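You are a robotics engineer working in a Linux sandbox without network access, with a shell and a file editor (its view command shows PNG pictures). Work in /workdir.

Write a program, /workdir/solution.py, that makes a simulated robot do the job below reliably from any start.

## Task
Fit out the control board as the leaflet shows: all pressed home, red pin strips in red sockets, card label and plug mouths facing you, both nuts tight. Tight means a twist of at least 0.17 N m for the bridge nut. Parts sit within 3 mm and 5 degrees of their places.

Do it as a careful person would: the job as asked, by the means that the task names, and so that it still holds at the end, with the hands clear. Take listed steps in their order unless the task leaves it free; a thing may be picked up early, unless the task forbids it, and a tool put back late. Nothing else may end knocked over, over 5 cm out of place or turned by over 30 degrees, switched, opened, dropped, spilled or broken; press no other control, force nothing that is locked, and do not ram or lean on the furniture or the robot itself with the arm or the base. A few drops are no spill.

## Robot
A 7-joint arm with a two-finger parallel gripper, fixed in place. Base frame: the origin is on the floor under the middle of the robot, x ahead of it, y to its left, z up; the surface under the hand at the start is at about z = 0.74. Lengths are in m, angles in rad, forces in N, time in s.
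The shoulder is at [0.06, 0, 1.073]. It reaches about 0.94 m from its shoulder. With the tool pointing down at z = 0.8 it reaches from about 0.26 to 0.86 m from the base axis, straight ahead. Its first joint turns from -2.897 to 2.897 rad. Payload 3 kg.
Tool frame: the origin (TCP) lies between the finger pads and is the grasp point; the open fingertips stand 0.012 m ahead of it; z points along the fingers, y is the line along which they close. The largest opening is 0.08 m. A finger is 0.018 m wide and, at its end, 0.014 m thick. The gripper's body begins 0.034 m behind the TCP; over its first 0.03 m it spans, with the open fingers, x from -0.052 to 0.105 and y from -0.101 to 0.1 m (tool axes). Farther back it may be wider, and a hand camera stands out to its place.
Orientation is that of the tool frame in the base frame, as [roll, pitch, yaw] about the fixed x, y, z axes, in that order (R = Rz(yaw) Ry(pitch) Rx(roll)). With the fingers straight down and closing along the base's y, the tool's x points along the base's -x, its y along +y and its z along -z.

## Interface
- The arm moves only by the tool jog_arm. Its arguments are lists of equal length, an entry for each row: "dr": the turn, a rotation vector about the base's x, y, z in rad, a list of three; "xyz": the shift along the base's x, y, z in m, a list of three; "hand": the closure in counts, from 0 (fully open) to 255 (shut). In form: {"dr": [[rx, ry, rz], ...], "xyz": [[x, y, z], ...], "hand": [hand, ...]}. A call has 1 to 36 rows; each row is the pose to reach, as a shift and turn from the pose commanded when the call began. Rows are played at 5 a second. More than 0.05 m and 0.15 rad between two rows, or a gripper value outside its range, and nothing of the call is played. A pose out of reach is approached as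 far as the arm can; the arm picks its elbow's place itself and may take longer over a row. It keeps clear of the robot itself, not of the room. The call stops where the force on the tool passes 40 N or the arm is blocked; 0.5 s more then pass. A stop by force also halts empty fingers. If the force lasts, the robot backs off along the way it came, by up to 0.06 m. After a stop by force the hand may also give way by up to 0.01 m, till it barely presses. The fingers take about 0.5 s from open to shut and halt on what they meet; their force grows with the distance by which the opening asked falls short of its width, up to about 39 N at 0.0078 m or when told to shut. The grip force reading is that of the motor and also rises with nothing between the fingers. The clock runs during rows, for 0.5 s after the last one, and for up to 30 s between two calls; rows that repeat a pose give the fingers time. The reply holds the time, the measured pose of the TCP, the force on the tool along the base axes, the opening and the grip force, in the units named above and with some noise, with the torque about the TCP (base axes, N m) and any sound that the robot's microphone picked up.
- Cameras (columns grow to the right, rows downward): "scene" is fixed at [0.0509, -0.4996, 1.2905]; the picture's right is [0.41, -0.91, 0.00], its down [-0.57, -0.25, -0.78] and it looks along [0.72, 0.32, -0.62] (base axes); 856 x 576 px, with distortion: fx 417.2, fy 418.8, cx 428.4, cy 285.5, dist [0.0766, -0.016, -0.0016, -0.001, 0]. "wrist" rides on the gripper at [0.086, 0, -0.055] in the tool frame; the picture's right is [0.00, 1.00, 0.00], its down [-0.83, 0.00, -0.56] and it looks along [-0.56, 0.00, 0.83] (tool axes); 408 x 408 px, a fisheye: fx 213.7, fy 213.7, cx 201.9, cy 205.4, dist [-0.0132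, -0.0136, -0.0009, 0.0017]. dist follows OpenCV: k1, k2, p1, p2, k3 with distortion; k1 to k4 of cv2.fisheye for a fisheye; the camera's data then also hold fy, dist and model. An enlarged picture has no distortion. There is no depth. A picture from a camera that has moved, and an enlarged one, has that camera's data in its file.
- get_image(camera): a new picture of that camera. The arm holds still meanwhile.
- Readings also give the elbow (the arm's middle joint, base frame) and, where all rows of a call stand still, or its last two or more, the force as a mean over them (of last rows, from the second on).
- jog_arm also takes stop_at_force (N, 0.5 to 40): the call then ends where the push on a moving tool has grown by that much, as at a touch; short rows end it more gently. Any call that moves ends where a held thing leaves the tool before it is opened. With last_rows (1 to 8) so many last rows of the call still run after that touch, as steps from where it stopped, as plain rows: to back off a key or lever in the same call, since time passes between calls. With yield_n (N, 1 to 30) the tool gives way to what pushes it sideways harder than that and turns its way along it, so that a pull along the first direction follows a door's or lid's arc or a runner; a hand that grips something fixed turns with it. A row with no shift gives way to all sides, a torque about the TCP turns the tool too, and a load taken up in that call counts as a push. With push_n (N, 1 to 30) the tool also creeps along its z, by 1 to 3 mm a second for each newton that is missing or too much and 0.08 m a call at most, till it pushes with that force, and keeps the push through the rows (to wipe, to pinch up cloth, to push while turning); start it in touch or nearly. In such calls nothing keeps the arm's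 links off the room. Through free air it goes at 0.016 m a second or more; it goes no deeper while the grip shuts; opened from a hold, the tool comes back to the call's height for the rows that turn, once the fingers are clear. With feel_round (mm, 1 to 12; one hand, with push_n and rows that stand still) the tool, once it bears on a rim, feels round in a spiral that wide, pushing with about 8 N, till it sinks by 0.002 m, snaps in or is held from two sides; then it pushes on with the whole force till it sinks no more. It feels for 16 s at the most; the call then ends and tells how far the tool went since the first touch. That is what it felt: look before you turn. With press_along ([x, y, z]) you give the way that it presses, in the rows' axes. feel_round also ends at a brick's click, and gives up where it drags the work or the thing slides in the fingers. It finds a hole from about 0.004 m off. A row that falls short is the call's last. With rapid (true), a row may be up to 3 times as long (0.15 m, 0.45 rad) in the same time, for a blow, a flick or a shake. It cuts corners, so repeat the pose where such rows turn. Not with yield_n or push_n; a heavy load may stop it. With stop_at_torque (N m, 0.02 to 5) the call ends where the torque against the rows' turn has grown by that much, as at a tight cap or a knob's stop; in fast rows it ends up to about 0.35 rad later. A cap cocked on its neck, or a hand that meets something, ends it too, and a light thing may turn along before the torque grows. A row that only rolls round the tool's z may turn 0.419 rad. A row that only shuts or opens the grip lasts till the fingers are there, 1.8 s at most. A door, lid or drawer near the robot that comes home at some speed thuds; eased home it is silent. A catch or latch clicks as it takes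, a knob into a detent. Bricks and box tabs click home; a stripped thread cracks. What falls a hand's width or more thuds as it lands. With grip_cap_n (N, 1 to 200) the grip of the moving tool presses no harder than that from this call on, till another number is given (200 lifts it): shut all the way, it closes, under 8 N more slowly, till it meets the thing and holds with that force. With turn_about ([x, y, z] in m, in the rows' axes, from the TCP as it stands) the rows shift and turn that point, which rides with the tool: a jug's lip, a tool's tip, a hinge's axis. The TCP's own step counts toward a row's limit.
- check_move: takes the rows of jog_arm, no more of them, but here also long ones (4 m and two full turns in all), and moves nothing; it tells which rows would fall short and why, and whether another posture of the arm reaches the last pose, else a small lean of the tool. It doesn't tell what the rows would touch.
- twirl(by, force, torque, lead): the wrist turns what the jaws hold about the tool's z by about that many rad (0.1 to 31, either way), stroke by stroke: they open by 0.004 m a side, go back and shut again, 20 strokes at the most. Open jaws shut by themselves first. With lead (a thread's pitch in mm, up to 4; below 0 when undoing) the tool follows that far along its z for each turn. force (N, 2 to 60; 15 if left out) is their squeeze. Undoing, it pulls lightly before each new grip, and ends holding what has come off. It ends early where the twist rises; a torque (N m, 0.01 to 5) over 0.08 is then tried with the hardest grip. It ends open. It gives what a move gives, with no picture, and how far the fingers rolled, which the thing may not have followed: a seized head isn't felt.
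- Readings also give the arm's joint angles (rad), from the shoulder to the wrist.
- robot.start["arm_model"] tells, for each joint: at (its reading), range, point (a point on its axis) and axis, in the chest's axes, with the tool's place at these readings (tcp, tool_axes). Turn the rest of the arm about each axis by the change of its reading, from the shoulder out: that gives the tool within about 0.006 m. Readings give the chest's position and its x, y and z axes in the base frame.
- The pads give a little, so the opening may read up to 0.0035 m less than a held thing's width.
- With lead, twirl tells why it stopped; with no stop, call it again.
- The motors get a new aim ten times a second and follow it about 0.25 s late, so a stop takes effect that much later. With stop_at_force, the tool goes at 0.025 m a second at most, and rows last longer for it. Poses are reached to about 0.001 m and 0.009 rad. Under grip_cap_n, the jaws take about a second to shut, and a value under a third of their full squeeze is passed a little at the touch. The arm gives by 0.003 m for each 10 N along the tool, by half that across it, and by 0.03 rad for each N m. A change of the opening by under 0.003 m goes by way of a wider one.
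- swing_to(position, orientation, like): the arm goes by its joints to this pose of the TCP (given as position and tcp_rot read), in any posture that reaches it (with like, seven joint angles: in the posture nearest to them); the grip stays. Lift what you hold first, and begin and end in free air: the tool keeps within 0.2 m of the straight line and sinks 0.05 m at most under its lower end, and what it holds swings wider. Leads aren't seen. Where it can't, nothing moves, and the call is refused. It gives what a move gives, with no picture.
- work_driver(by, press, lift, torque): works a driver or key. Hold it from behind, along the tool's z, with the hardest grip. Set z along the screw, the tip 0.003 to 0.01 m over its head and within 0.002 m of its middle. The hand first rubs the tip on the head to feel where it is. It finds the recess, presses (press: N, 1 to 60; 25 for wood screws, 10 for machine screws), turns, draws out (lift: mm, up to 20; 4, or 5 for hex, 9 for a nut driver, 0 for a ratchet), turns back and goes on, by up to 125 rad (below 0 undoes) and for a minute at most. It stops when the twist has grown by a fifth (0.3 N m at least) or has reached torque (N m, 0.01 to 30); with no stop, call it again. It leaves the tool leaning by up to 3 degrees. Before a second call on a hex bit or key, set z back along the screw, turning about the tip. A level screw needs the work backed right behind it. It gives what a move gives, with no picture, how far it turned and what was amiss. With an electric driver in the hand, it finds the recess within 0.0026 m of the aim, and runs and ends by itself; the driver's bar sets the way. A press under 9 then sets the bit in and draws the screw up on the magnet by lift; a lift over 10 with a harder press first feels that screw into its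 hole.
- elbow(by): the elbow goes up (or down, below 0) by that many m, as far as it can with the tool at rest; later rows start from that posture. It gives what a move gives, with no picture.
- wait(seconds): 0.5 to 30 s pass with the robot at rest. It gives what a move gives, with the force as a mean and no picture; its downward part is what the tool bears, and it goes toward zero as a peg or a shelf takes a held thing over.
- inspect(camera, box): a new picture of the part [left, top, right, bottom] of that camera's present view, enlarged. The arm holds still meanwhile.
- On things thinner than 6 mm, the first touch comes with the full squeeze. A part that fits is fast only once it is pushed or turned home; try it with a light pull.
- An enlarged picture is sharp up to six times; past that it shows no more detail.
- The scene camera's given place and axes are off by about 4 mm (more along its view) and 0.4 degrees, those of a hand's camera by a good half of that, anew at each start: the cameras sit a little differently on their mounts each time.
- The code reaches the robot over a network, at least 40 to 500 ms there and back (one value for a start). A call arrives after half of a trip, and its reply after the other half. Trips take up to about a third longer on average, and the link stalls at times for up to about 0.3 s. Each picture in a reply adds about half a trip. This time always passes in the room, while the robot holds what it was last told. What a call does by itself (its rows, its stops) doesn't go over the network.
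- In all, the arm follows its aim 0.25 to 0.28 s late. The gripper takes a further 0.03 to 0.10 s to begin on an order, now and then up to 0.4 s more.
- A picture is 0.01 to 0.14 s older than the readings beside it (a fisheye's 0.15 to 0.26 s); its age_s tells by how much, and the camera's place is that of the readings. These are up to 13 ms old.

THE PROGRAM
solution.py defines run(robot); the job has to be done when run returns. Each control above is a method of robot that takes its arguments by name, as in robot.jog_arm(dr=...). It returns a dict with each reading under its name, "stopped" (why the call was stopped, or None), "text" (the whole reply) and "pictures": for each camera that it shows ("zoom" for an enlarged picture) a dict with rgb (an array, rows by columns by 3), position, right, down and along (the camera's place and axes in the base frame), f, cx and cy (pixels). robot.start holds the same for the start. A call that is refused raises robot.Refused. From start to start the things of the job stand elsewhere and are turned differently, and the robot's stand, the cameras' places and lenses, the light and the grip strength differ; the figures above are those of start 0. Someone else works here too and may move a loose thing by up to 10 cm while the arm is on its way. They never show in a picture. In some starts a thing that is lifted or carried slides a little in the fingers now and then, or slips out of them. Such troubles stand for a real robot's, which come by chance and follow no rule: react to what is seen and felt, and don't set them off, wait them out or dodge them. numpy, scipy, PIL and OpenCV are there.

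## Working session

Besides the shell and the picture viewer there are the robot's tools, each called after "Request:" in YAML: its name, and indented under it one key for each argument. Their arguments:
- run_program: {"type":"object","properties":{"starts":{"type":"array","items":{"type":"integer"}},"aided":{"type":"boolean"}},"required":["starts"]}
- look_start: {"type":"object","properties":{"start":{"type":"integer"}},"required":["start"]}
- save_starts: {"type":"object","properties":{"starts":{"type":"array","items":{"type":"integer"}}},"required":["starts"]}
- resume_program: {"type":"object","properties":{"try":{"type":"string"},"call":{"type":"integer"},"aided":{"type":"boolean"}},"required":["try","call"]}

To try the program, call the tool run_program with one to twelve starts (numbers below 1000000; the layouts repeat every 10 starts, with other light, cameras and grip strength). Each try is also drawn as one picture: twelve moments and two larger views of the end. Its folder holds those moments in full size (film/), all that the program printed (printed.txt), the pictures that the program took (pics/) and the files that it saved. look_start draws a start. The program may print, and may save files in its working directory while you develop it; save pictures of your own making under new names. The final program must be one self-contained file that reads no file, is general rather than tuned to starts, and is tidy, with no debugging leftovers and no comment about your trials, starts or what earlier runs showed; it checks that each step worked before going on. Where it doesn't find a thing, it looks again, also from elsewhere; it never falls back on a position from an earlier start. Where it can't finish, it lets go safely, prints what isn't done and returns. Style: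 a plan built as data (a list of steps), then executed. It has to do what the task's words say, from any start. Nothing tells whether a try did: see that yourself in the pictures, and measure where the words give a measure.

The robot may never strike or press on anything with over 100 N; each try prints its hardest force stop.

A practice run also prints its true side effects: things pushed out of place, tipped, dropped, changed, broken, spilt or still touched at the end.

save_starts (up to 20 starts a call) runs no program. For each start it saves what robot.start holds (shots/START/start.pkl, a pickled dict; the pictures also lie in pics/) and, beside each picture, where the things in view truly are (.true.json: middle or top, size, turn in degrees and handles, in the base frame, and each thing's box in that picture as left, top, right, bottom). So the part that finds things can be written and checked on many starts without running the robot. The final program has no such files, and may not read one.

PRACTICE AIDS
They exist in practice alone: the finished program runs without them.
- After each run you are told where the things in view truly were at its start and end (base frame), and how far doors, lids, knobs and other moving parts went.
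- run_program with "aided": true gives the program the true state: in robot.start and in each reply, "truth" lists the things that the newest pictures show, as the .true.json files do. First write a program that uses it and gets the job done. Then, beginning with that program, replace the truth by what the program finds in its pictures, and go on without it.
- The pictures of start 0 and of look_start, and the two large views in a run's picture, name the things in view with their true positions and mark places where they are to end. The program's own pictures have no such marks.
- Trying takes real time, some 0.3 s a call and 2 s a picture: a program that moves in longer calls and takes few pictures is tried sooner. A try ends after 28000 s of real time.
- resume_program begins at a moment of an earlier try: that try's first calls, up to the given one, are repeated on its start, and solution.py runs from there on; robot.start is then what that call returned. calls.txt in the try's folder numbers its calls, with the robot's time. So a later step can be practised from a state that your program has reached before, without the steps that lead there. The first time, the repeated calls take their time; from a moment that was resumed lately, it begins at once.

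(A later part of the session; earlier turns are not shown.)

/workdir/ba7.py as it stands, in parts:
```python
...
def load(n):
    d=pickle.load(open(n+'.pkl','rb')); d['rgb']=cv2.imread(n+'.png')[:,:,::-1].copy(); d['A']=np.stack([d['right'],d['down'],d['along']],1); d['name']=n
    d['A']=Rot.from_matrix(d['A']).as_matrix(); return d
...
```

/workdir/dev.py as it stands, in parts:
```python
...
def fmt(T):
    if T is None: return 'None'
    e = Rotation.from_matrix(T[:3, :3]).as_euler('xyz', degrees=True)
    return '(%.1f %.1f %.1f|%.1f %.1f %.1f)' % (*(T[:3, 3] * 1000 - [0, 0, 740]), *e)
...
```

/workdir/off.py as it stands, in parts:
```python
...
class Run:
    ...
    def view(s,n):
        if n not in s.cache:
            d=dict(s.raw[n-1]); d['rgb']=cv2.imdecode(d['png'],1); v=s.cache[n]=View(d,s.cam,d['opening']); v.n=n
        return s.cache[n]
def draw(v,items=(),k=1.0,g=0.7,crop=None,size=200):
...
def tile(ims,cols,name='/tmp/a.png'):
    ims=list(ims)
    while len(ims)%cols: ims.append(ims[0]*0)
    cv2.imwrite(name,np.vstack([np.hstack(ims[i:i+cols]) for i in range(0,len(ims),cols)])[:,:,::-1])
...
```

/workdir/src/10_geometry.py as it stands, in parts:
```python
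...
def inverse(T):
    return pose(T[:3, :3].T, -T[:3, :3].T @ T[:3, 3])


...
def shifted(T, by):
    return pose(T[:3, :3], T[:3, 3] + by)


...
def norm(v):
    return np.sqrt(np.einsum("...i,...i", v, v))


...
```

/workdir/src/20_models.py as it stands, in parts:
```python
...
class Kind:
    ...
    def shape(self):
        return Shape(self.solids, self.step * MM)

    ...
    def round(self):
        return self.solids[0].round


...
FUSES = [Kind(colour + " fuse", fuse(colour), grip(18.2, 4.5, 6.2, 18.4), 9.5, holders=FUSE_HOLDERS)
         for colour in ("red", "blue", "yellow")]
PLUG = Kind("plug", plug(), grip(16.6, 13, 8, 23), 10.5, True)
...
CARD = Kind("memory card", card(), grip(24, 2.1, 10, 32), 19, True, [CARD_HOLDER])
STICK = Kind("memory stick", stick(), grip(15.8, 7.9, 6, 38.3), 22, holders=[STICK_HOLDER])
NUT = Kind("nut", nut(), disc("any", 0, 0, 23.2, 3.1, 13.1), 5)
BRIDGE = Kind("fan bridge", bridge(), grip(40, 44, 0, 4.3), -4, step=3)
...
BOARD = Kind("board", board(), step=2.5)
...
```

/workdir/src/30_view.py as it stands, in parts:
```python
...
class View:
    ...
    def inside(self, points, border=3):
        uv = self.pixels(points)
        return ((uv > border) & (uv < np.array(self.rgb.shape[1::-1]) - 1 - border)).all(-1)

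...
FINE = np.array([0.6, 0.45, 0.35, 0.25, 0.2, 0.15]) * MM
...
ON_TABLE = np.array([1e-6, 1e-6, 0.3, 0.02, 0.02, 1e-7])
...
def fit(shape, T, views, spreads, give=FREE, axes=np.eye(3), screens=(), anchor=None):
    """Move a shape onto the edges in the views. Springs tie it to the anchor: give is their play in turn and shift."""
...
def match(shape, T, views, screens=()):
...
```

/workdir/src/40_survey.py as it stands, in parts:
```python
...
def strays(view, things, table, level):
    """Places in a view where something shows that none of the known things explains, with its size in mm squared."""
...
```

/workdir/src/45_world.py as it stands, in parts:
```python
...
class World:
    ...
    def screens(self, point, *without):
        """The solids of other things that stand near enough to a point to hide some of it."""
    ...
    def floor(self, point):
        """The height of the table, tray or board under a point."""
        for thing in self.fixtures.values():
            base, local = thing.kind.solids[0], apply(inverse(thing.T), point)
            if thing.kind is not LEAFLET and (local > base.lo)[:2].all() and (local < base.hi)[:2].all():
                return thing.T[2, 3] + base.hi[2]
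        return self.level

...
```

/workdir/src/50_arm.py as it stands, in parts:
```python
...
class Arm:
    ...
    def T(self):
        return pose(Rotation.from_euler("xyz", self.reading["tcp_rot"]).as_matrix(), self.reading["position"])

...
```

Request:
run_program:
  starts: [1,2,3,4,5]

```text
start 1: the program ran to its end; ended at 323 s after 155 calls; force stops 0; side effects: none; picture: runs/020_start1/film.png
truly, at the start (base frame, m): control board middle [0.646, 0.061, 0.77], turned -92.0 degrees; fan bridge middle [0.581, 0.333, 0.761], turned -90.0 degrees; blue stepper driver middle [0.829, 0.296, 0.751], turned 89.0 degrees; blue stepper driver middle [0.768, -0.011, 0.751], turned -17.0 degrees; blue stepper driver middle [0.531, 0.112, 0.751], turned -144.0 degrees; blue stepper driver middle [0.395, 0.245, 0.751], turned 150.0 degrees; gold stepper driver middle [0.754, 0.471, 0.751], turned -13.0 degrees; gold stepper driver middle [0.507, 0.424, 0.75], turned -161.0 degrees; red fuse middle [0.476, -0.273, 0.742], turned -118.0 degrees; blue fuse middle [0.708, -0.241, 0.746], turned -67.0 degrees; yellow fuse middle [0.542, -0.14, 0.746], turned 93.0 degrees; terminal plug middle [0.472, 0.083, 0.751], turned -174.0 degrees; terminal plug middle [0.479, -0.008, 0.751], turned 103.0 degrees; terminal plug middle [0.77, -0.074, 0.751], turned 33.0 degrees; plug-in relay middle [0.79, -0.309, 0.755], turned -64.0 degrees; radio module middle [0.732, -0.42, 0.748], turned -138.0 degrees
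truly, at the end (base frame, m): fan bridge middle [0.581, 0.333, 0.761], turned -90.0 degrees; blue stepper driver middle [0.829, 0.296, 0.751], turned 89.0 degrees; blue stepper driver middle [0.395, 0.245, 0.751], turned 150.0 degrees; gold stepper driver middle [0.754, 0.471, 0.751], turned -13.0 degrees; gold stepper driver middle [0.507, 0.424, 0.75], turned -161.0 degrees; blue fuse middle [0.708, -0.241, 0.746], turned -67.0 degrees; plug-in relay middle [0.79, -0.309, 0.755], turned -64.0 degrees; radio module middle [0.732, -0.42, 0.748], turned -138.0 degrees; control board parts tray middle [0.651, 0.333, 0.747], turned -90.0 degrees
322 97 79 []

start 2: the program ran to its end; ended at 318 s after 172 calls; force stops 0; side effects: none; picture: runs/020_start2/film.png
truly, at the start (base frame, m): control board middle [0.648, 0.103, 0.77], turned -95.0 degrees; fan bridge middle [0.5, 0.123, 0.747], turned 84.0 degrees; blue stepper driver middle [0.736, 0.571, 0.751], turned 19.0 degrees; blue stepper driver middle [0.634, 0.527, 0.751], turned 41.0 degrees; blue stepper driver middle [0.736, 0.528, 0.747], turned 179.0 degrees; blue stepper driver middle [0.754, 0.358, 0.755], turned -133.0 degrees; gold stepper driver middle [0.473, 0.296, 0.751], turned 103.0 degrees; gold stepper driver middle [0.667, 0.432, 0.755], turned 131.0 degrees; red fuse middle [0.401, -0.138, 0.742], turned 145.0 degrees; blue fuse middle [0.771, -0.029, 0.742], turned -139.0 degrees; yellow fuse middle [0.553, -0.283, 0.746], turned 146.0 degrees; terminal plug middle [0.674, -0.127, 0.755], turned 44.0 degrees; terminal plug middle [0.82, -0.204, 0.751], turned 180.0 degrees; terminal plug middle [0.776, 0.038, 0.751], turned 35.0 degrees; plug-in relay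 middle [0.638, -0.38, 0.755], turned -113.0 degrees; radio module middle [0.543, -0.145, 0.752], turned 117.0 degrees
truly, at the end (base frame, m): control board middle [0.648, 0.103, 0.77], turned -95.0 degrees; fan bridge middle [0.5, 0.123, 0.747], turned 84.0 degrees; blue stepper driver middle [0.736, 0.571, 0.751], turned 19.0 degrees; blue stepper driver middle [0.634, 0.527, 0.751], turned 41.0 degrees; blue stepper driver middle [0.736, 0.528, 0.747], turned 179.0 degrees; blue stepper driver middle [0.754, 0.358, 0.755], turned -133.0 degrees; gold stepper driver middle [0.473, 0.296, 0.751], turned 103.0 degrees; gold stepper driver middle [0.667, 0.432, 0.755], turned 131.0 degrees; red fuse middle [0.401, -0.138, 0.742], turned 145.0 degrees; blue fuse middle [0.771, -0.029, 0.742], turned -139.0 degrees; yellow fuse middle [0.553, -0.283, 0.746], turned 146.0 degrees; terminal plug middle [0.674, -0.127, 0.755], turned 44.0 degrees; terminal plug middle [0.82, -0.204, 0.751], turned 180.0 degrees; terminal plug middle [0.776, 0.038, 0.751], turned 35.0 degrees; plug-in relay middle [0.638, -0.38, 0.755], turned -113.0 degrees; radio module middle [0.543, -0.145, 0.752], turned 117.0 degrees
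317 118 94 ['radio module']

start 3: the program ran to its end; ended at 269 s after 156 calls; force stops 0; side effects: none; picture: runs/020_start3/film.png
truly, at the start (base frame, m): control board middle [0.669, -0.003, 0.77], turned -86.0 degrees; fan bridge middle [0.518, 0.321, 0.758], turned -28.0 degrees; blue stepper driver middle [0.555, 0.147, 0.751], turned 0.0 degrees; blue stepper driver middle [0.737, 0.301, 0.758], turned -132.0 degrees; blue stepper driver middle [0.784, 0.09, 0.751], turned -14.0 degrees; blue stepper driver middle [0.675, 0.459, 0.751], turned 69.0 degrees; gold stepper driver middle [0.555, -0.01, 0.751], turned -131.0 degrees; gold stepper driver middle [0.558, 0.107, 0.751], turned 117.0 degrees; red fuse middle [0.624, -0.208, 0.746], turned 70.0 degrees; blue fuse middle [0.451, -0.244, 0.742], turned 139.0 degrees; terminal plug middle [0.768, -0.228, 0.755], turned -75.0 degrees; terminal plug middle [0.504, -0.305, 0.751], turned -27.0 degrees; terminal plug middle [0.622, -0.249, 0.755], turned 33.0 degrees; plug-in relay middle [0.403, -0.327, 0.755], turned -146.0 degrees; radio module middle [0.633, -0.475, 0.748], turned 4.0 degrees; memory card middle [0.582, -0.317, 0.76], turned -90.0 degrees
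truly, at the end (base frame, m): control board middle [0.669, -0.003, 0.77], turned -86.0 degrees; fan bridge middle [0.518, 0.321, 0.758], turned -28.0 degrees; blue stepper driver middle [0.555, 0.147, 0.751], turned 0.0 degrees; blue stepper driver middle [0.737, 0.301, 0.758], turned -132.0 degrees; blue stepper driver middle [0.784, 0.09, 0.751], turned -14.0 degrees; blue stepper driver middle [0.675, 0.459, 0.751], turned 69.0 degrees; gold stepper driver middle [0.555, -0.01, 0.751], turned -131.0 degrees; gold stepper driver middle [0.558, 0.107, 0.751], turned 117.0 degrees; red fuse middle [0.624, -0.208, 0.746], turned 70.0 degrees; blue fuse middle [0.451, -0.244, 0.742], turned 139.0 degrees; yellow fuse middle [0.822, -0.304, 0.742], turned -47.0 degrees; terminal plug middle [0.768, -0.228, 0.755], turned -75.0 degrees; terminal plug middle [0.504, -0.305, 0.751], turned -27.0 degrees; terminal plug middle [0.622, -0.249, 0.755], turned 33.0 degrees; plug-in relay middle [0.403, -0.327, 0.755], turned -146.0 degrees; radio module middle [0.633, -0.475, 0.748], turned 4.0 degrees
268 88 81 []

start 4: the program ran to its end; ended at 262 s after 178 calls; force stops 0; side effects: none; picture: runs/020_start4/film.png
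truly, at the start (base frame, m): control board middle [0.684, 0.05, 0.77], turned -90.0 degrees; fan bridge middle [0.546, 0.304, 0.76], turned -87.0 degrees; blue stepper driver middle [0.735, 0.231, 0.755], turned 53.0 degrees; blue stepper driver middle [0.867, 0.355, 0.751], turned 33.0 degrees; blue stepper driver middle [0.82, 0.323, 0.751], turned -42.0 degrees; blue stepper driver middle [0.703, 0.535, 0.751], turned 61.0 degrees; gold stepper driver middle [0.536, 0.11, 0.751], turned 139.0 degrees; gold stepper driver middle [0.687, 0.296, 0.755], turned -143.0 degrees; red fuse middle [0.731, -0.09, 0.742], turned 96.0 degrees; blue fuse middle [0.505, 0.011, 0.742], turned -122.0 degrees; yellow fuse middle [0.546, -0.055, 0.742], turned -34.0 degrees; terminal plug middle [0.438, -0.015, 0.751], turned 130.0 degrees; terminal plug middle [0.617, -0.143, 0.75], turned -92.0 degrees; terminal plug middle [0.678, -0.144, 0.755], turned -120.0 degrees; plug-in relay middle [0.648, -0.409, 0.748], turned -178.0 degrees; radio module middle [0.478, -0.39, 0.748], turned -71.0 degrees
truly, at the end (base frame, m): control board middle [0.684, 0.05, 0.77], turned -90.0 degrees; fan bridge middle [0.546, 0.304, 0.76], turned -87.0 degrees; blue stepper driver middle [0.735, 0.231, 0.755], turned 53.0 degrees; blue stepper driver middle [0.867, 0.355, 0.751], turned 33.0 degrees; blue stepper driver middle [0.82, 0.323, 0.751], turned -42.0 degrees; gold stepper driver middle [0.536, 0.11, 0.751], turned 139.0 degrees; gold stepper driver middle [0.687, 0.296, 0.755], turned -143.0 degrees; red fuse middle [0.731, -0.09, 0.742], turned 96.0 degrees; blue fuse middle [0.505, 0.011, 0.742], turned -122.0 degrees; terminal plug middle [0.438, -0.015, 0.751], turned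 130.0 degrees; terminal plug middle [0.617, -0.143, 0.75], turned -92.0 degrees; terminal plug middle [0.678, -0.144, 0.755], turned -120.0 degrees; plug-in relay middle [0.648, -0.409, 0.748], turned -178.0 degrees; radio module middle [0.478, -0.39, 0.748], turned -71.0 degrees; memory card middle [0.582, -0.267, 0.76], turned -90.0 degrees; memory stick middle [0.581, -0.325, 0.764], turned -90.0 degrees
261 96 98 []

start 5: the program ran to its end; ended at 287 s after 153 calls; force stops 0; side effects: none; picture: runs/020_start5/film.png
truly, at the start (base frame, m): control board middle [0.662, 0.053, 0.77], turned 88.0 degrees; fan bridge middle [0.518, 0.411, 0.759], turned -45.0 degrees; blue stepper driver middle [0.453, 0.206, 0.751], turned -79.0 degrees; blue stepper driver middle [0.809, 0.287, 0.751], turned 172.0 degrees; blue stepper driver middle [0.747, 0.441, 0.755], turned 73.0 degrees; blue stepper driver middle [0.653, 0.398, 0.751], turned -160.0 degrees; gold stepper driver middle [0.784, 0.195, 0.751], turned 125.0 degrees; gold stepper driver middle [0.849, 0.357, 0.751], turned 159.0 degrees; red fuse middle [0.534, 0.032, 0.742], turned 158.0 degrees; blue fuse middle [0.55, -0.384, 0.742], turned -179.0 degrees; yellow fuse middle [0.791, -0.224, 0.742], turned -175.0 degrees; terminal plug middle [0.541, -0.336, 0.755], turned -80.0 degrees; terminal plug middle [0.46, -0.017, 0.751], turned 19.0 degrees; terminal plug middle [0.614, -0.265, 0.755], turned -53.0 degrees; plug-in relay middle [0.511, -0.189, 0.755], turned -29.0 degrees; radio module middle [0.732, -0.327, 0.752], turned -91.0 degrees
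truly, at the end (base frame, m): control board middle [0.662, 0.053, 0.77], turned 88.0 degrees; fan bridge middle [0.518, 0.411, 0.759], turned -45.0 degrees; blue stepper driver middle [0.453, 0.206, 0.751], turned -79.0 degrees; blue stepper driver middle [0.809, 0.287, 0.751], turned 172.0 degrees; blue stepper driver middle [0.747, 0.441, 0.755], turned 73.0 degrees; blue stepper driver middle [0.653, 0.398, 0.751], turned -160.0 degrees; gold stepper driver middle [0.784, 0.195, 0.751], turned 125.0 degrees; gold stepper driver middle [0.849, 0.357, 0.751], turned 159.0 degrees; red fuse middle [0.534, 0.032, 0.742], turned 158.0 degrees; blue fuse middle [0.55, -0.384, 0.742], turned -179.0 degrees; yellow fuse middle [0.791, -0.224, 0.742], turned -175.0 degrees; terminal plug middle [0.541, -0.336, 0.755], turned -80.0 degrees; terminal plug middle [0.46, -0.017, 0.751], turned 19.0 degrees; terminal plug middle [0.614, -0.265, 0.755], turned -53.0 degrees; plug-in relay middle [0.511, -0.189, 0.755], turned -29.0 degrees; radio module middle [0.732, -0.327, 0.752], turned -91.0 degrees
286 95 81 []
```

Request:
run_program:
  starts: [6,7,8,9,0]

```text
start 6: the program ran to its end; ended at 253 s after 158 calls; force stops 0; side effects: none; picture: runs/021_start6/film.png
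truly, at the start (base frame, m): control board middle [0.519, -0.033, 0.77], turned 4.0 degrees; fan bridge middle [0.506, 0.216, 0.754], turned -89.0 degrees; blue stepper driver middle [0.83, 0.312, 0.751], turned 131.0 degrees; blue stepper driver middle [0.742, -0.007, 0.751], turned 14.0 degrees; blue stepper driver middle [0.749, 0.114, 0.751], turned -155.0 degrees; blue stepper driver middle [0.718, 0.166, 0.757], turned -22.0 degrees; gold stepper driver middle [0.594, 0.234, 0.755], turned -134.0 degrees; gold stepper driver middle [0.622, 0.375, 0.755], turned -173.0 degrees; red fuse middle [0.719, 0.051, 0.742], turned 98.0 degrees; blue fuse middle [0.767, -0.245, 0.742], turned -173.0 degrees; yellow fuse middle [0.718, -0.147, 0.742], turned -94.0 degrees; terminal plug middle [0.523, -0.38, 0.755], turned -57.0 degrees; terminal plug middle [0.659, 0.08, 0.751], turned -112.0 degrees; terminal plug middle [0.667, -0.307, 0.755], turned 176.0 degrees; plug-in relay middle [0.64, 0.125, 0.755], turned -41.0 degrees; radio module middle [0.512, -0.235, 0.753], turned 104.0 degrees
truly, at the end (base frame, m): control board middle [0.519, -0.033, 0.77], turned 4.0 degrees; fan bridge middle [0.506, 0.216, 0.754], turned -89.0 degrees; blue stepper driver middle [0.83, 0.312, 0.751], turned 131.0 degrees; blue stepper driver middle [0.742, -0.007, 0.751], turned 14.0 degrees; blue stepper driver middle [0.749, 0.114, 0.751], turned -155.0 degrees; blue stepper driver middle [0.718, 0.166, 0.757], turned -22.0 degrees; gold stepper driver middle [0.594, 0.234, 0.755], turned -134.0 degrees; gold stepper driver middle [0.622, 0.375, 0.755], turned -173.0 degrees; red fuse middle [0.719, 0.051, 0.742], turned 98.0 degrees; yellow fuse middle [0.718, -0.147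, 0.742], turned -94.0 degrees; terminal plug middle [0.523, -0.38, 0.755], turned -57.0 degrees; terminal plug middle [0.659, 0.08, 0.751], turned -112.0 degrees; terminal plug middle [0.667, -0.307, 0.755], turned 176.0 degrees; plug-in relay middle [0.64, 0.125, 0.755], turned -41.0 degrees; radio module middle [0.512, -0.235, 0.753], turned 104.0 degrees; memory card middle [0.564, -0.346, 0.76], turned -85.0 degrees
252 82 88 []

start 7: the program ran to its end; ended at 232 s after 161 calls; force stops 0; side effects: none; picture: runs/021_start7/film.png
truly, at the start (base frame, m): control board middle [0.578, 0.009, 0.77], turned -166.0 degrees; fan bridge middle [0.543, 0.258, 0.76], turned -61.0 degrees; blue stepper driver middle [0.789, 0.334, 0.751], turned 133.0 degrees; blue stepper driver middle [0.722, 0.472, 0.751], turned 33.0 degrees; blue stepper driver middle [0.747, 0.144, 0.751], turned -115.0 degrees; blue stepper driver middle [0.705, 0.373, 0.755], turned 49.0 degrees; gold stepper driver middle [0.609, 0.393, 0.755], turned 2.0 degrees; gold stepper driver middle [0.787, 0.114, 0.751], turned -87.0 degrees; red fuse middle [0.686, -0.184, 0.746], turned -180.0 degrees; blue fuse middle [0.642, -0.353, 0.746], turned -40.0 degrees; yellow fuse middle [0.627, -0.178, 0.746], turned 69.0 degrees; terminal plug middle [0.69, -0.219, 0.755], turned -59.0 degrees; terminal plug middle [0.766, -0.286, 0.755], turned -118.0 degrees; terminal plug middle [0.664, -0.145, 0.751], turned 156.0 degrees; plug-in relay middle [0.684, -0.495, 0.755], turned -116.0 degrees; radio module middle [0.545, -0.178, 0.752], turned -164.0 degrees
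truly, at the end (base frame, m): control board middle [0.578, 0.009, 0.77], turned -166.0 degrees; fan bridge middle [0.543, 0.258, 0.76], turned -61.0 degrees; blue stepper driver middle [0.789, 0.334, 0.751], turned 133.0 degrees; blue stepper driver middle [0.722, 0.472, 0.751], turned 33.0 degrees; blue stepper driver middle [0.747, 0.144, 0.751], turned -115.0 degrees; blue stepper driver middle [0.705, 0.373, 0.755], turned 49.0 degrees; gold stepper driver middle [0.609, 0.393, 0.755], turned 2.0 degrees; gold stepper driver middle [0.787, 0.114, 0.751], turned -87.0 degrees; red fuse middle [0.686, -0.184, 0.746], turned -180.0 degrees; blue fuse middle [0.642, -0.353, 0.746], turned -40.0 degrees; yellow fuse middle [0.627, -0.178, 0.746], turned 69.0 degrees; terminal plug middle [0.69, -0.219, 0.755], turned -59.0 degrees; terminal plug middle [0.766, -0.286, 0.755], turned -118.0 degrees; terminal plug middle [0.664, -0.145, 0.751], turned 156.0 degrees; plug-in relay middle [0.684, -0.495, 0.755], turned -116.0 degrees; radio module middle [0.545, -0.178, 0.752], turned -164.0 degrees
232 88 93 []

start 8: the program ran to its end; ended at 271 s after 158 calls; force stops 0; side effects: none; picture: runs/021_start8/film.png
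truly, at the start (base frame, m): control board middle [0.633, 0.094, 0.77], turned -86.0 degrees; fan bridge middle [0.537, 0.381, 0.759], turned -119.0 degrees; blue stepper driver middle [0.747, 0.344, 0.755], turned 68.0 degrees; blue stepper driver middle [0.44, 0.139, 0.751], turned 72.0 degrees; blue stepper driver middle [0.758, 0.146, 0.751], turned 72.0 degrees; blue stepper driver middle [0.765, 0.304, 0.755], turned 114.0 degrees; gold stepper driver middle [0.66, 0.277, 0.755], turned -19.0 degrees; gold stepper driver middle [0.462, 0.234, 0.751], turned 109.0 degrees; red fuse middle [0.551, -0.295, 0.746], turned 98.0 degrees; blue fuse middle [0.703, -0.112, 0.746], turned -119.0 degrees; yellow fuse middle [0.771, 0.107, 0.742], turned 6.0 degrees; terminal plug middle [0.457, -0.095, 0.751], turned -42.0 degrees; terminal plug middle [0.873, -0.23, 0.751], turned 42.0 degrees; terminal plug middle [0.707, -0.357, 0.751], turned 95.0 degrees; plug-in relay middle [0.8, -0.179, 0.755], turned -114.0 degrees; radio module middle [0.41, -0.073, 0.748], turned 152.0 degrees
truly, at the end (base frame, m): control board middle [0.633, 0.094, 0.77], turned -86.0 degrees; fan bridge middle [0.537, 0.381, 0.759], turned -119.0 degrees; blue stepper driver middle [0.44, 0.139, 0.751], turned 72.0 degrees; blue stepper driver middle [0.758, 0.146, 0.751], turned 72.0 degrees; gold stepper driver middle [0.462, 0.234, 0.751], turned 109.0 degrees; red fuse middle [0.551, -0.295, 0.746], turned 98.0 degrees; blue fuse middle [0.703, -0.112, 0.746], turned -119.0 degrees; yellow fuse middle [0.771, 0.107, 0.742], turned 6.0 degrees; terminal plug middle [0.457, -0.095, 0.751], turned -42.0 degrees; terminal plug middle [0.873, -0.23, 0.751], turned 42.0 degrees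; terminal plug middle [0.707, -0.357, 0.751], turned 95.0 degrees; plug-in relay middle [0.8, -0.179, 0.755], turned -114.0 degrees; radio module middle [0.41, -0.073, 0.748], turned 152.0 degrees; memory card middle [0.582, -0.217, 0.76], turned -90.0 degrees; memory stick middle [0.581, -0.275, 0.764], turned -90.0 degrees; bridge nut middle [0.786, -0.371, 0.746], turned -128.0 degrees
271 80 89 []

start 9: the program ran to its end; ended at 308 s after 187 calls; force stops 0; side effects: none; picture: runs/021_start9/film.png
truly, at the start (base frame, m): control board middle [0.661, 0.048, 0.77], turned -90.0 degrees; fan bridge middle [0.469, 0.402, 0.747], turned -98.0 degrees; blue stepper driver middle [0.728, 0.435, 0.755], turned -22.0 degrees; blue stepper driver middle [0.568, 0.356, 0.755], turned 66.0 degrees; blue stepper driver middle [0.66, 0.345, 0.755], turned 91.0 degrees; blue stepper driver middle [0.716, 0.393, 0.755], turned 77.0 degrees; gold stepper driver middle [0.655, 0.383, 0.755], turned 97.0 degrees; gold stepper driver middle [0.495, 0.087, 0.751], turned 136.0 degrees; red fuse middle [0.865, -0.275, 0.742], turned 24.0 degrees; blue fuse middle [0.536, -0.29, 0.75], turned 91.0 degrees; yellow fuse middle [0.694, -0.277, 0.746], turned -83.0 degrees; terminal plug middle [0.618, -0.138, 0.755], turned -69.0 degrees; terminal plug middle [0.559, 0.054, 0.751], turned 92.0 degrees; terminal plug middle [0.771, -0.076, 0.751], turned 61.0 degrees; plug-in relay middle [0.508, -0.131, 0.755], turned 153.0 degrees; radio module middle [0.745, -0.388, 0.75], turned -4.0 degrees
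truly, at the end (base frame, m): control board middle [0.661, 0.048, 0.77], turned -90.0 degrees; fan bridge middle [0.469, 0.402, 0.747], turned -98.0 degrees; blue stepper driver middle [0.728, 0.435, 0.755], turned -22.0 degrees; blue stepper driver middle [0.66, 0.345, 0.755], turned 91.0 degrees; blue stepper driver middle [0.716, 0.393, 0.755], turned 77.0 degrees; gold stepper driver middle [0.655, 0.383, 0.755], turned 97.0 degrees; gold stepper driver middle [0.495, 0.087, 0.751], turned 136.0 degrees; red fuse middle [0.865, -0.275, 0.742], turned 24.0 degrees; blue fuse middle [0.536, -0.29, 0.75], turned 91.0 degrees; yellow fuse middle [0.694, -0.277, 0.746], turned -83.0 degrees; terminal plug middle [0.618, -0.138, 0.755], turned -69.0 degrees; terminal plug middle [0.559, 0.054, 0.751], turned 92.0 degrees; terminal plug middle [0.771, -0.076, 0.751], turned 61.0 degrees; plug-in relay middle [0.508, -0.131, 0.755], turned 153.0 degrees; radio module middle [0.745, -0.388, 0.75], turned -4.0 degrees; memory card middle [0.582, -0.267, 0.76], turned -90.0 degrees
308 148 100 ['relay']

start 0: the program ran to its end; ended at 279 s after 159 calls; force stops 0; side effects: none; picture: runs/021_start0/film.png
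truly, at the start (base frame, m): control board middle [0.656, 0.012, 0.77], turned -86.0 degrees; fan bridge middle [0.581, 0.283, 0.761], turned -90.0 degrees; blue stepper driver middle [0.41, 0.199, 0.751], turned -41.0 degrees; blue stepper driver middle [0.881, 0.336, 0.751], turned 78.0 degrees; blue stepper driver middle [0.473, 0.019, 0.751], turned 152.0 degrees; blue stepper driver middle [0.634, 0.207, 0.755], turned 162.0 degrees; gold stepper driver middle [0.433, 0.237, 0.751], turned 89.0 degrees; gold stepper driver middle [0.865, 0.287, 0.751], turned -120.0 degrees; red fuse middle [0.48, -0.031, 0.742], turned 152.0 degrees; blue fuse middle [0.734, -0.468, 0.742], turned -102.0 degrees; yellow fuse middle [0.723, -0.147, 0.742], turned 52.0 degrees; terminal plug middle [0.549, -0.486, 0.751], turned 134.0 degrees; terminal plug middle [0.851, -0.255, 0.751], turned 130.0 degrees; terminal plug middle [0.556, -0.205, 0.755], turned 89.0 degrees; plug-in relay middle [0.441, -0.206, 0.755], turned 69.0 degrees; radio module middle [0.523, 0.099, 0.748], turned -159.0 degrees
truly, at the end (base frame, m): control board middle [0.656, 0.012, 0.77], turned -86.0 degrees; fan bridge middle [0.581, 0.283, 0.761], turned -90.0 degrees; blue stepper driver middle [0.41, 0.199, 0.751], turned -41.0 degrees; blue stepper driver middle [0.881, 0.336, 0.751], turned 78.0 degrees; blue stepper driver middle [0.473, 0.019, 0.751], turned 152.0 degrees; blue stepper driver middle [0.634, 0.207, 0.755], turned 162.0 degrees; gold stepper driver middle [0.433, 0.237, 0.751], turned 89.0 degrees; gold stepper driver middle [0.865, 0.287, 0.751], turned -120.0 degrees; red fuse middle [0.48, -0.031, 0.742], turned 152.0 degrees; blue fuse middle [0.734, -0.468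, 0.742], turned -102.0 degrees; yellow fuse middle [0.723, -0.147, 0.742], turned 52.0 degrees; terminal plug middle [0.549, -0.486, 0.751], turned 134.0 degrees; terminal plug middle [0.851, -0.255, 0.751], turned 130.0 degrees; terminal plug middle [0.556, -0.205, 0.755], turned 89.0 degrees; plug-in relay middle [0.441, -0.206, 0.755], turned 69.0 degrees; radio module middle [0.523, 0.099, 0.748], turned -159.0 degrees
278 83 85 []
```

```bash
cd /workdir && cat > /tmp/v6.py <<'E'
exec(open('/workdir/off.py').read())
TR=pickle.load(open('/workdir/truth.pkl','rb'))
for s in range(10):
    r=Run('02[01]_start%d'%s); W=r.world; out=[]; zs=[]
    for t in W.loose:
        m=match(t.kind.shape,t.T,t.views,W.screens(t.middle,t)) if t.views else None
        tr=min(TR[s],key=lambda x:norm(np.array(x['centre'])-t.middle)); d=norm(np.array(tr['centre'])-t.middle)
        if t.tilt<3 and t.kind not in(BRIDGE,CARD,STICK): zs.append((t.T[2,3]-W.floor(t.middle))*1000)
        odd=(t.tilt>2.5 and t.kind not in FUSES) or (t.kind in FUSES and abs(t.tilt-88.5)>4) or (m and m.edges<.8) or 0.0025<d<.015
        if odd: out.append('%s t%.0f e%.2f d%.1f n%d;'%(t.kind.name[-8:],t.tilt,m.edges if m else 0,d*1000,len(t.views)))
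    print(s,'lvl %.2f'%(W.level*1000-740),'z %.2f+-%.2f'%(np.median(zs),np.std(zs)),np.round(r.cam.error*1e3,1),*out)
E
python /tmp/v6.py; grep -h "radio\|identify \[ *54" runs/020_start2/log.txt | grep "\[ *5[34]" | cut -c1-200; grep "\[ *[45][019]. -1[23]" runs/021_start9/log.txt | cut -c1-200; grep -h TROUBLE runs/02[01]*/log.txt; grep -h " travel" runs/02[01]*/log.txt | grep -v "err [23]" | cut -c1-150 | head
```

```text
0 lvl 0.10 z 0.96+-0.14 [-0.1  0.1 -2.7 -0.   0.1  1.   1.2] e driver t6 e0.83 d1.8 n2; ory card t7 e0.95 d114.6 n2;
1 lvl 0.00 z 0.91+-0.42 [-2.1  2.9 -2.  -1.1 -0.5 -0.5 -1.8] ory card t3 e0.98 d107.1 n2; d driver t106 e0.87 d0.6 n4; lue fuse t97 e0.78 d0.7 n2;
2 lvl -0.10 z 0.99+-0.28 [ 1.5 -2.3  0.5  0.3 -0.4 -2.  -0.4] e driver t97 e0.88 d1.6 n2; ory card t4 e0.98 d73.4 n2;
3 lvl 0.20 z 0.66+-0.92 [-3.1  0.6  8.7 -0.7  0.7 -2.9 -1.5] n bridge t6 e0.00 d1.9 n0; ory card t3 e0.98 d0.5 n2;
4 lvl 0.10 z 0.78+-0.39 [-0.5 -0.1 -0.2  0.7 -1.4  3.8  0. ] n bridge t3 e0.00 d0.3 n0; ory card t3 e0.98 d129.2 n2; plug t91 e0.92 d1.2 n2; relay t91 e0.89 d1.1 n2;
5 lvl -0.10 z 1.03+-0.23 [-0.4 -1.3 -0.7  0.9 -0.3  3.6  0.3] n bridge t11 e0.00 d2.5 n0; ory card t3 e0.97 d33.0 n2; e driver t97 e0.87 d1.1 n2;
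6 lvl 0.00 z 0.98+-1.80 [ 1.   2.2  2.3  0.9 -0.7 -1.5  0. ] n bridge t19 e0.00 d1.2 n0; o module t7 e0.87 d1.4 n2; ory card t3 e0.96 d53.1 n2;
7 lvl 0.10 z 1.06+-0.33 [-4.6 -8.4  3.8  0.1 -3.3 -3.9 -0.5] lue fuse t93 e0.83 d0.8 n2;
8 lvl 0.10 z 1.00+-0.34 [ 2.9  0.5 -5.1 -0.2  0.3  1.8 -1.6] n bridge t4 e0.00 d1.7 n0; e driver t4 e0.84 d1.7 n2; d driver t9 e0.79 d0.6 n2; ory card t3 e0.97 d85.8 n2;
9 lvl 0.20 z 0.97+-0.60 [-1.5 -0.7 10.4 -0.4  0.3  0.3 -4.3] e driver t2 e0.77 d1.3 n2; o module t113 e0.86 d1.9 n2; nut t0 e0.76 d99.8 n3; plug t1 e0.76 d1.8 n2; red fuse t88 e0.94 d2.8 n2; lue fuse t115 e0.92 d1.9 n2; plug t2 e0.75 d1.4 n3; nut t0 e0.77 d159.6 n2; ory card t3 e0.91 d51.5 n3;
 273.1  82.1 p92 identify [ 543. -145.   13.] [67, 69] red fuse s87 e0.78 c0.42 l291 dinf (530.2 -154.6 24.0|146.7 -8.5 126.4);
  99.7  22.7 p30 travel (638.9 1.8 158.9|180.0 -30.0 -10.0) err 0.7 [-0.32 -0.01  0.24 -0.09 -0.67  0.07  0.56]
 101.2  20.5 p30 travel (627.6 17.3 158.5|180.0 -30.0 -10.0) err 0.3 [-0.7  -0.01  0.63 -0.13 -0.87  0.16  0.7 ]
 162.3  33.6 p50 travel (350.5 224.2 118.0|180.0 0.0 120.1) err 0.4 [-0.39 -0.    0.41 -0.01  0.07  0.01 -0.05]
  74.0  20.1 p24 travel (390.0 -310.0 27.0|180.0 0.0 180.0) err 1.3 [ 0.5   0.05 -0.38 -0.03  0.65  0.06 -0.47]
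  64.8  19.3 p24 travel (320.0 -390.0 27.0|180.0 0.0 180.0) err 5.0 [ 0.16  0.01 -0.12 -0.01  0.17  0.01 -0.11]
  76.2  19.5 p24 travel (688.5 47.0 71.8|180.0 -25.0 180.0) err 4.8 [-0.14  0.01  0.18  0.01 -0.13 -0.01  0.07]
```

```bash
cd /workdir && grep -v "swing\|travel" runs/021_start9/log.txt | cut -c1-150 | awk '{$1="";$2="";print}' | grep -v "e0.[89]" ; cat > /tmp/v7.py <<'E'
exec(open('/workdir/off.py').read())
r=Run('021_start9'); W=r.world; P=np.array([.508,-.131,.755]); ims=[]
for n in range(1,25):
    v=r.view(n)
    if v.rgb.shape[0]==408 and v.inside(P):
        print(n,[np.round(p,3) for p,_ in strays(v,list(W.fixtures.values()),W.table,W.level)]); ims.append(draw(v,crop=(P,.06),size=300))
C=[r.view(n) for n in range(25,37)]; B=W.fixtures[BOARD].T
print([round(match(BOARD.shape,B,[v]).edges,2) for v in C],[round(v.f) for v in C])
for v in C[::2]: print(fmt(inverse(B)@shifted(fit(BOARD.shape,B,[v],FINE,ON_TABLE),[0,0,0])))
for t in W.loose:
    if t.kind in(PLUG,NUT): ims+=[draw(v,[(t.kind.shape,t.T)],crop=(t.middle,.02),size=300) for v in t.views[:2]]
tile(ims[:10],5)
E
python /tmp/v7.py
```

```text
  p24 swept 1
  p36 calibrated [-1.5 -0.7 10.4 -0.4 0.3 0.3 -4.3] (660.3 47.5 0.2|-0.0 -0.0 -90.5)
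  p84 identify [ 588. -266. 17.] [41, 46] memory card s83 e0.75 c0.74 l346 d140 (580.8 -261.7 2.7|-2.5 15.9 -81.6); nut s140 e0.30 c0.93
  p84 identify [569. 358. 13.] [70, 77] blue driver s359 e0.77 c0.95 l664 d45 (569.0 356.5 4.9|-2.1 -0.2 65.8);
  p84 identify [ 500. -128. 9.] [37, 78] relay s171 e0.73 c0.64 l236 dinf (509.8 -132.4 0.4|-0.6 1.3 152.8); nut s27 e0.38 c0.88 l221 di
  p84 identify [ 384. -234. 9.] [79, 81] nut s204 e0.74 c0.77 l221 dinf (384.8 -232.1 1.1|0.0 0.0 148.9); radio module s-18 e0.22 c0.64
  p84 identify [ 379. -215. 9.] [80, 82] nut s214 e0.77 c0.77 l224 dinf (384.8 -232.2 1.2|0.0 0.2 74.7); radio module s-47 e0.26 c0.64 l
  p84 identify [770. -78. 9.] [52, 60] plug s205 e0.69 c0.82 l258 d51 (771.2 -77.8 -1.1|-0.4 -0.2 59.9); radio module s-141 e0.32 c0.20 l
  p84 identify [ 738. -184. 13.] [53, 58] nut s278 e0.62 c1.00 l221 dinf (731.1 -184.4 4.3|-0.4 0.2 55.9); relay s66 e0.20 c0.78 l395 din
  p84 identify [ 723. -184. 13.] [54, 59] nut s290 e0.68 c1.00 l219 dinf (730.8 -184.4 4.5|0.0 -0.2 -107.2); relay s76 e0.21 c0.76 l399 d
  p84 identify [ 628. -148. 13.] [38, 43] plug s253 e0.70 c0.84 l348 d49 (617.4 -137.9 5.4|0.7 1.6 -65.1); nut s8 e0.23 c0.82 l170 dinf ;
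  p84 identify [ 613. -134. 13.] [39, 44] plug s288 e0.76 c0.88 l347 d56 (617.7 -137.9 5.1|1.2 0.5 -64.9);
  p84 identify [558. 54. 9.] [40, 62] plug s241 e0.73 c0.89 l250 d63 (559.0 54.1 1.0|-2.0 -0.2 91.5); radio module s-114 e0.37 c0.18 l46
  p92 identify [ 509. -132. 15.] [37, 78, 88] relay s199 e0.63 c0.60 l380 dinf (506.3 -131.2 2.0|-1.1 -0.7 152.7); nut s53 e0.27 c0.90 l4
  p92 identify [771. -78. 11.] [52, 60, 87] plug s367 e0.75 c0.83 l436 d88 (771.5 -77.5 -0.7|-1.6 -0.0 61.0);
  p92 identify [ 731. -184. 11.] [53, 58, 85] nut s452 e0.74 c1.00 l330 dinf (730.9 -184.4 4.6|-0.2 0.1 79.3); relay s56 e0.37 c0.77 l236
  p92 identify [ 731. -184. 11.] [54, 59, 86] nut s463 e0.76 c1.00 l334 dinf (730.8 -184.4 4.6|-0.2 0.0 40.3); relay s50 e0.39 c0.76 l236
  p94 identify [ 506. -132. 17.] [37, 78, 88, 93] relay s244 e0.59 c0.60 l516 dinf (507.4 -131.6 1.3|-1.9 -1.3 153.6); nut s79 e0.21 c0.9
  p100 identify [ 483. -137. 9.] [95, 100]
  p100 identify [726. -50. 22.] [96, 98]
  p100 identify [726. -9. 22.] [97, 99] relay s-237 e0.57 c0.17 l214 dinf (725.4 -24.9 5.9|-33.6 65.0 43.2);
  p100 surveyed; missing ['relay']
7 [array([ 0.499, -0.13 ,  0.751]), array([ 0.383, -0.236,  0.751]), array([ 0.379, -0.215,  0.751])]
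9 [array([ 0.769, -0.08 ,  0.751]), array([ 0.741, -0.183,  0.751]), array([ 0.722, -0.175,  0.751]), array([ 0.686, -0.271,  0.751]), array([ 0.628, -0.148,  0.751]), array([ 0.613, -0.134,  0.751]), array([ 0.499, -0.126,  0.751])]
13 [array([ 0.501, -0.129,  0.751]), array([ 0.385, -0.232,  0.751])]
[np.float64(0.96), np.float64(0.95), np.float64(0.96), np.float64(0.96), np.float64(0.96), np.float64(0.95), np.float64(0.95), np.float64(0.91), np.float64(0.96), np.float64(0.95), np.float64(0.95), np.float64(0.96)] [454, 457, 1033, 1036, 811, 565, 883, 879, 563, 811, 664, 668]
(0.1 0.1 -740.0|0.0 -0.0 0.0)
(-0.1 -0.2 -740.0|0.0 0.0 -0.0)
(0.2 0.0 -740.0|-0.0 0.0 -0.1)
(-0.1 -0.5 -740.0|-0.0 0.0 -0.1)
(-0.1 0.1 -740.0|0.0 -0.0 0.0)
(0.1 -0.0 -740.0|-0.0 -0.0 -0.0)
```

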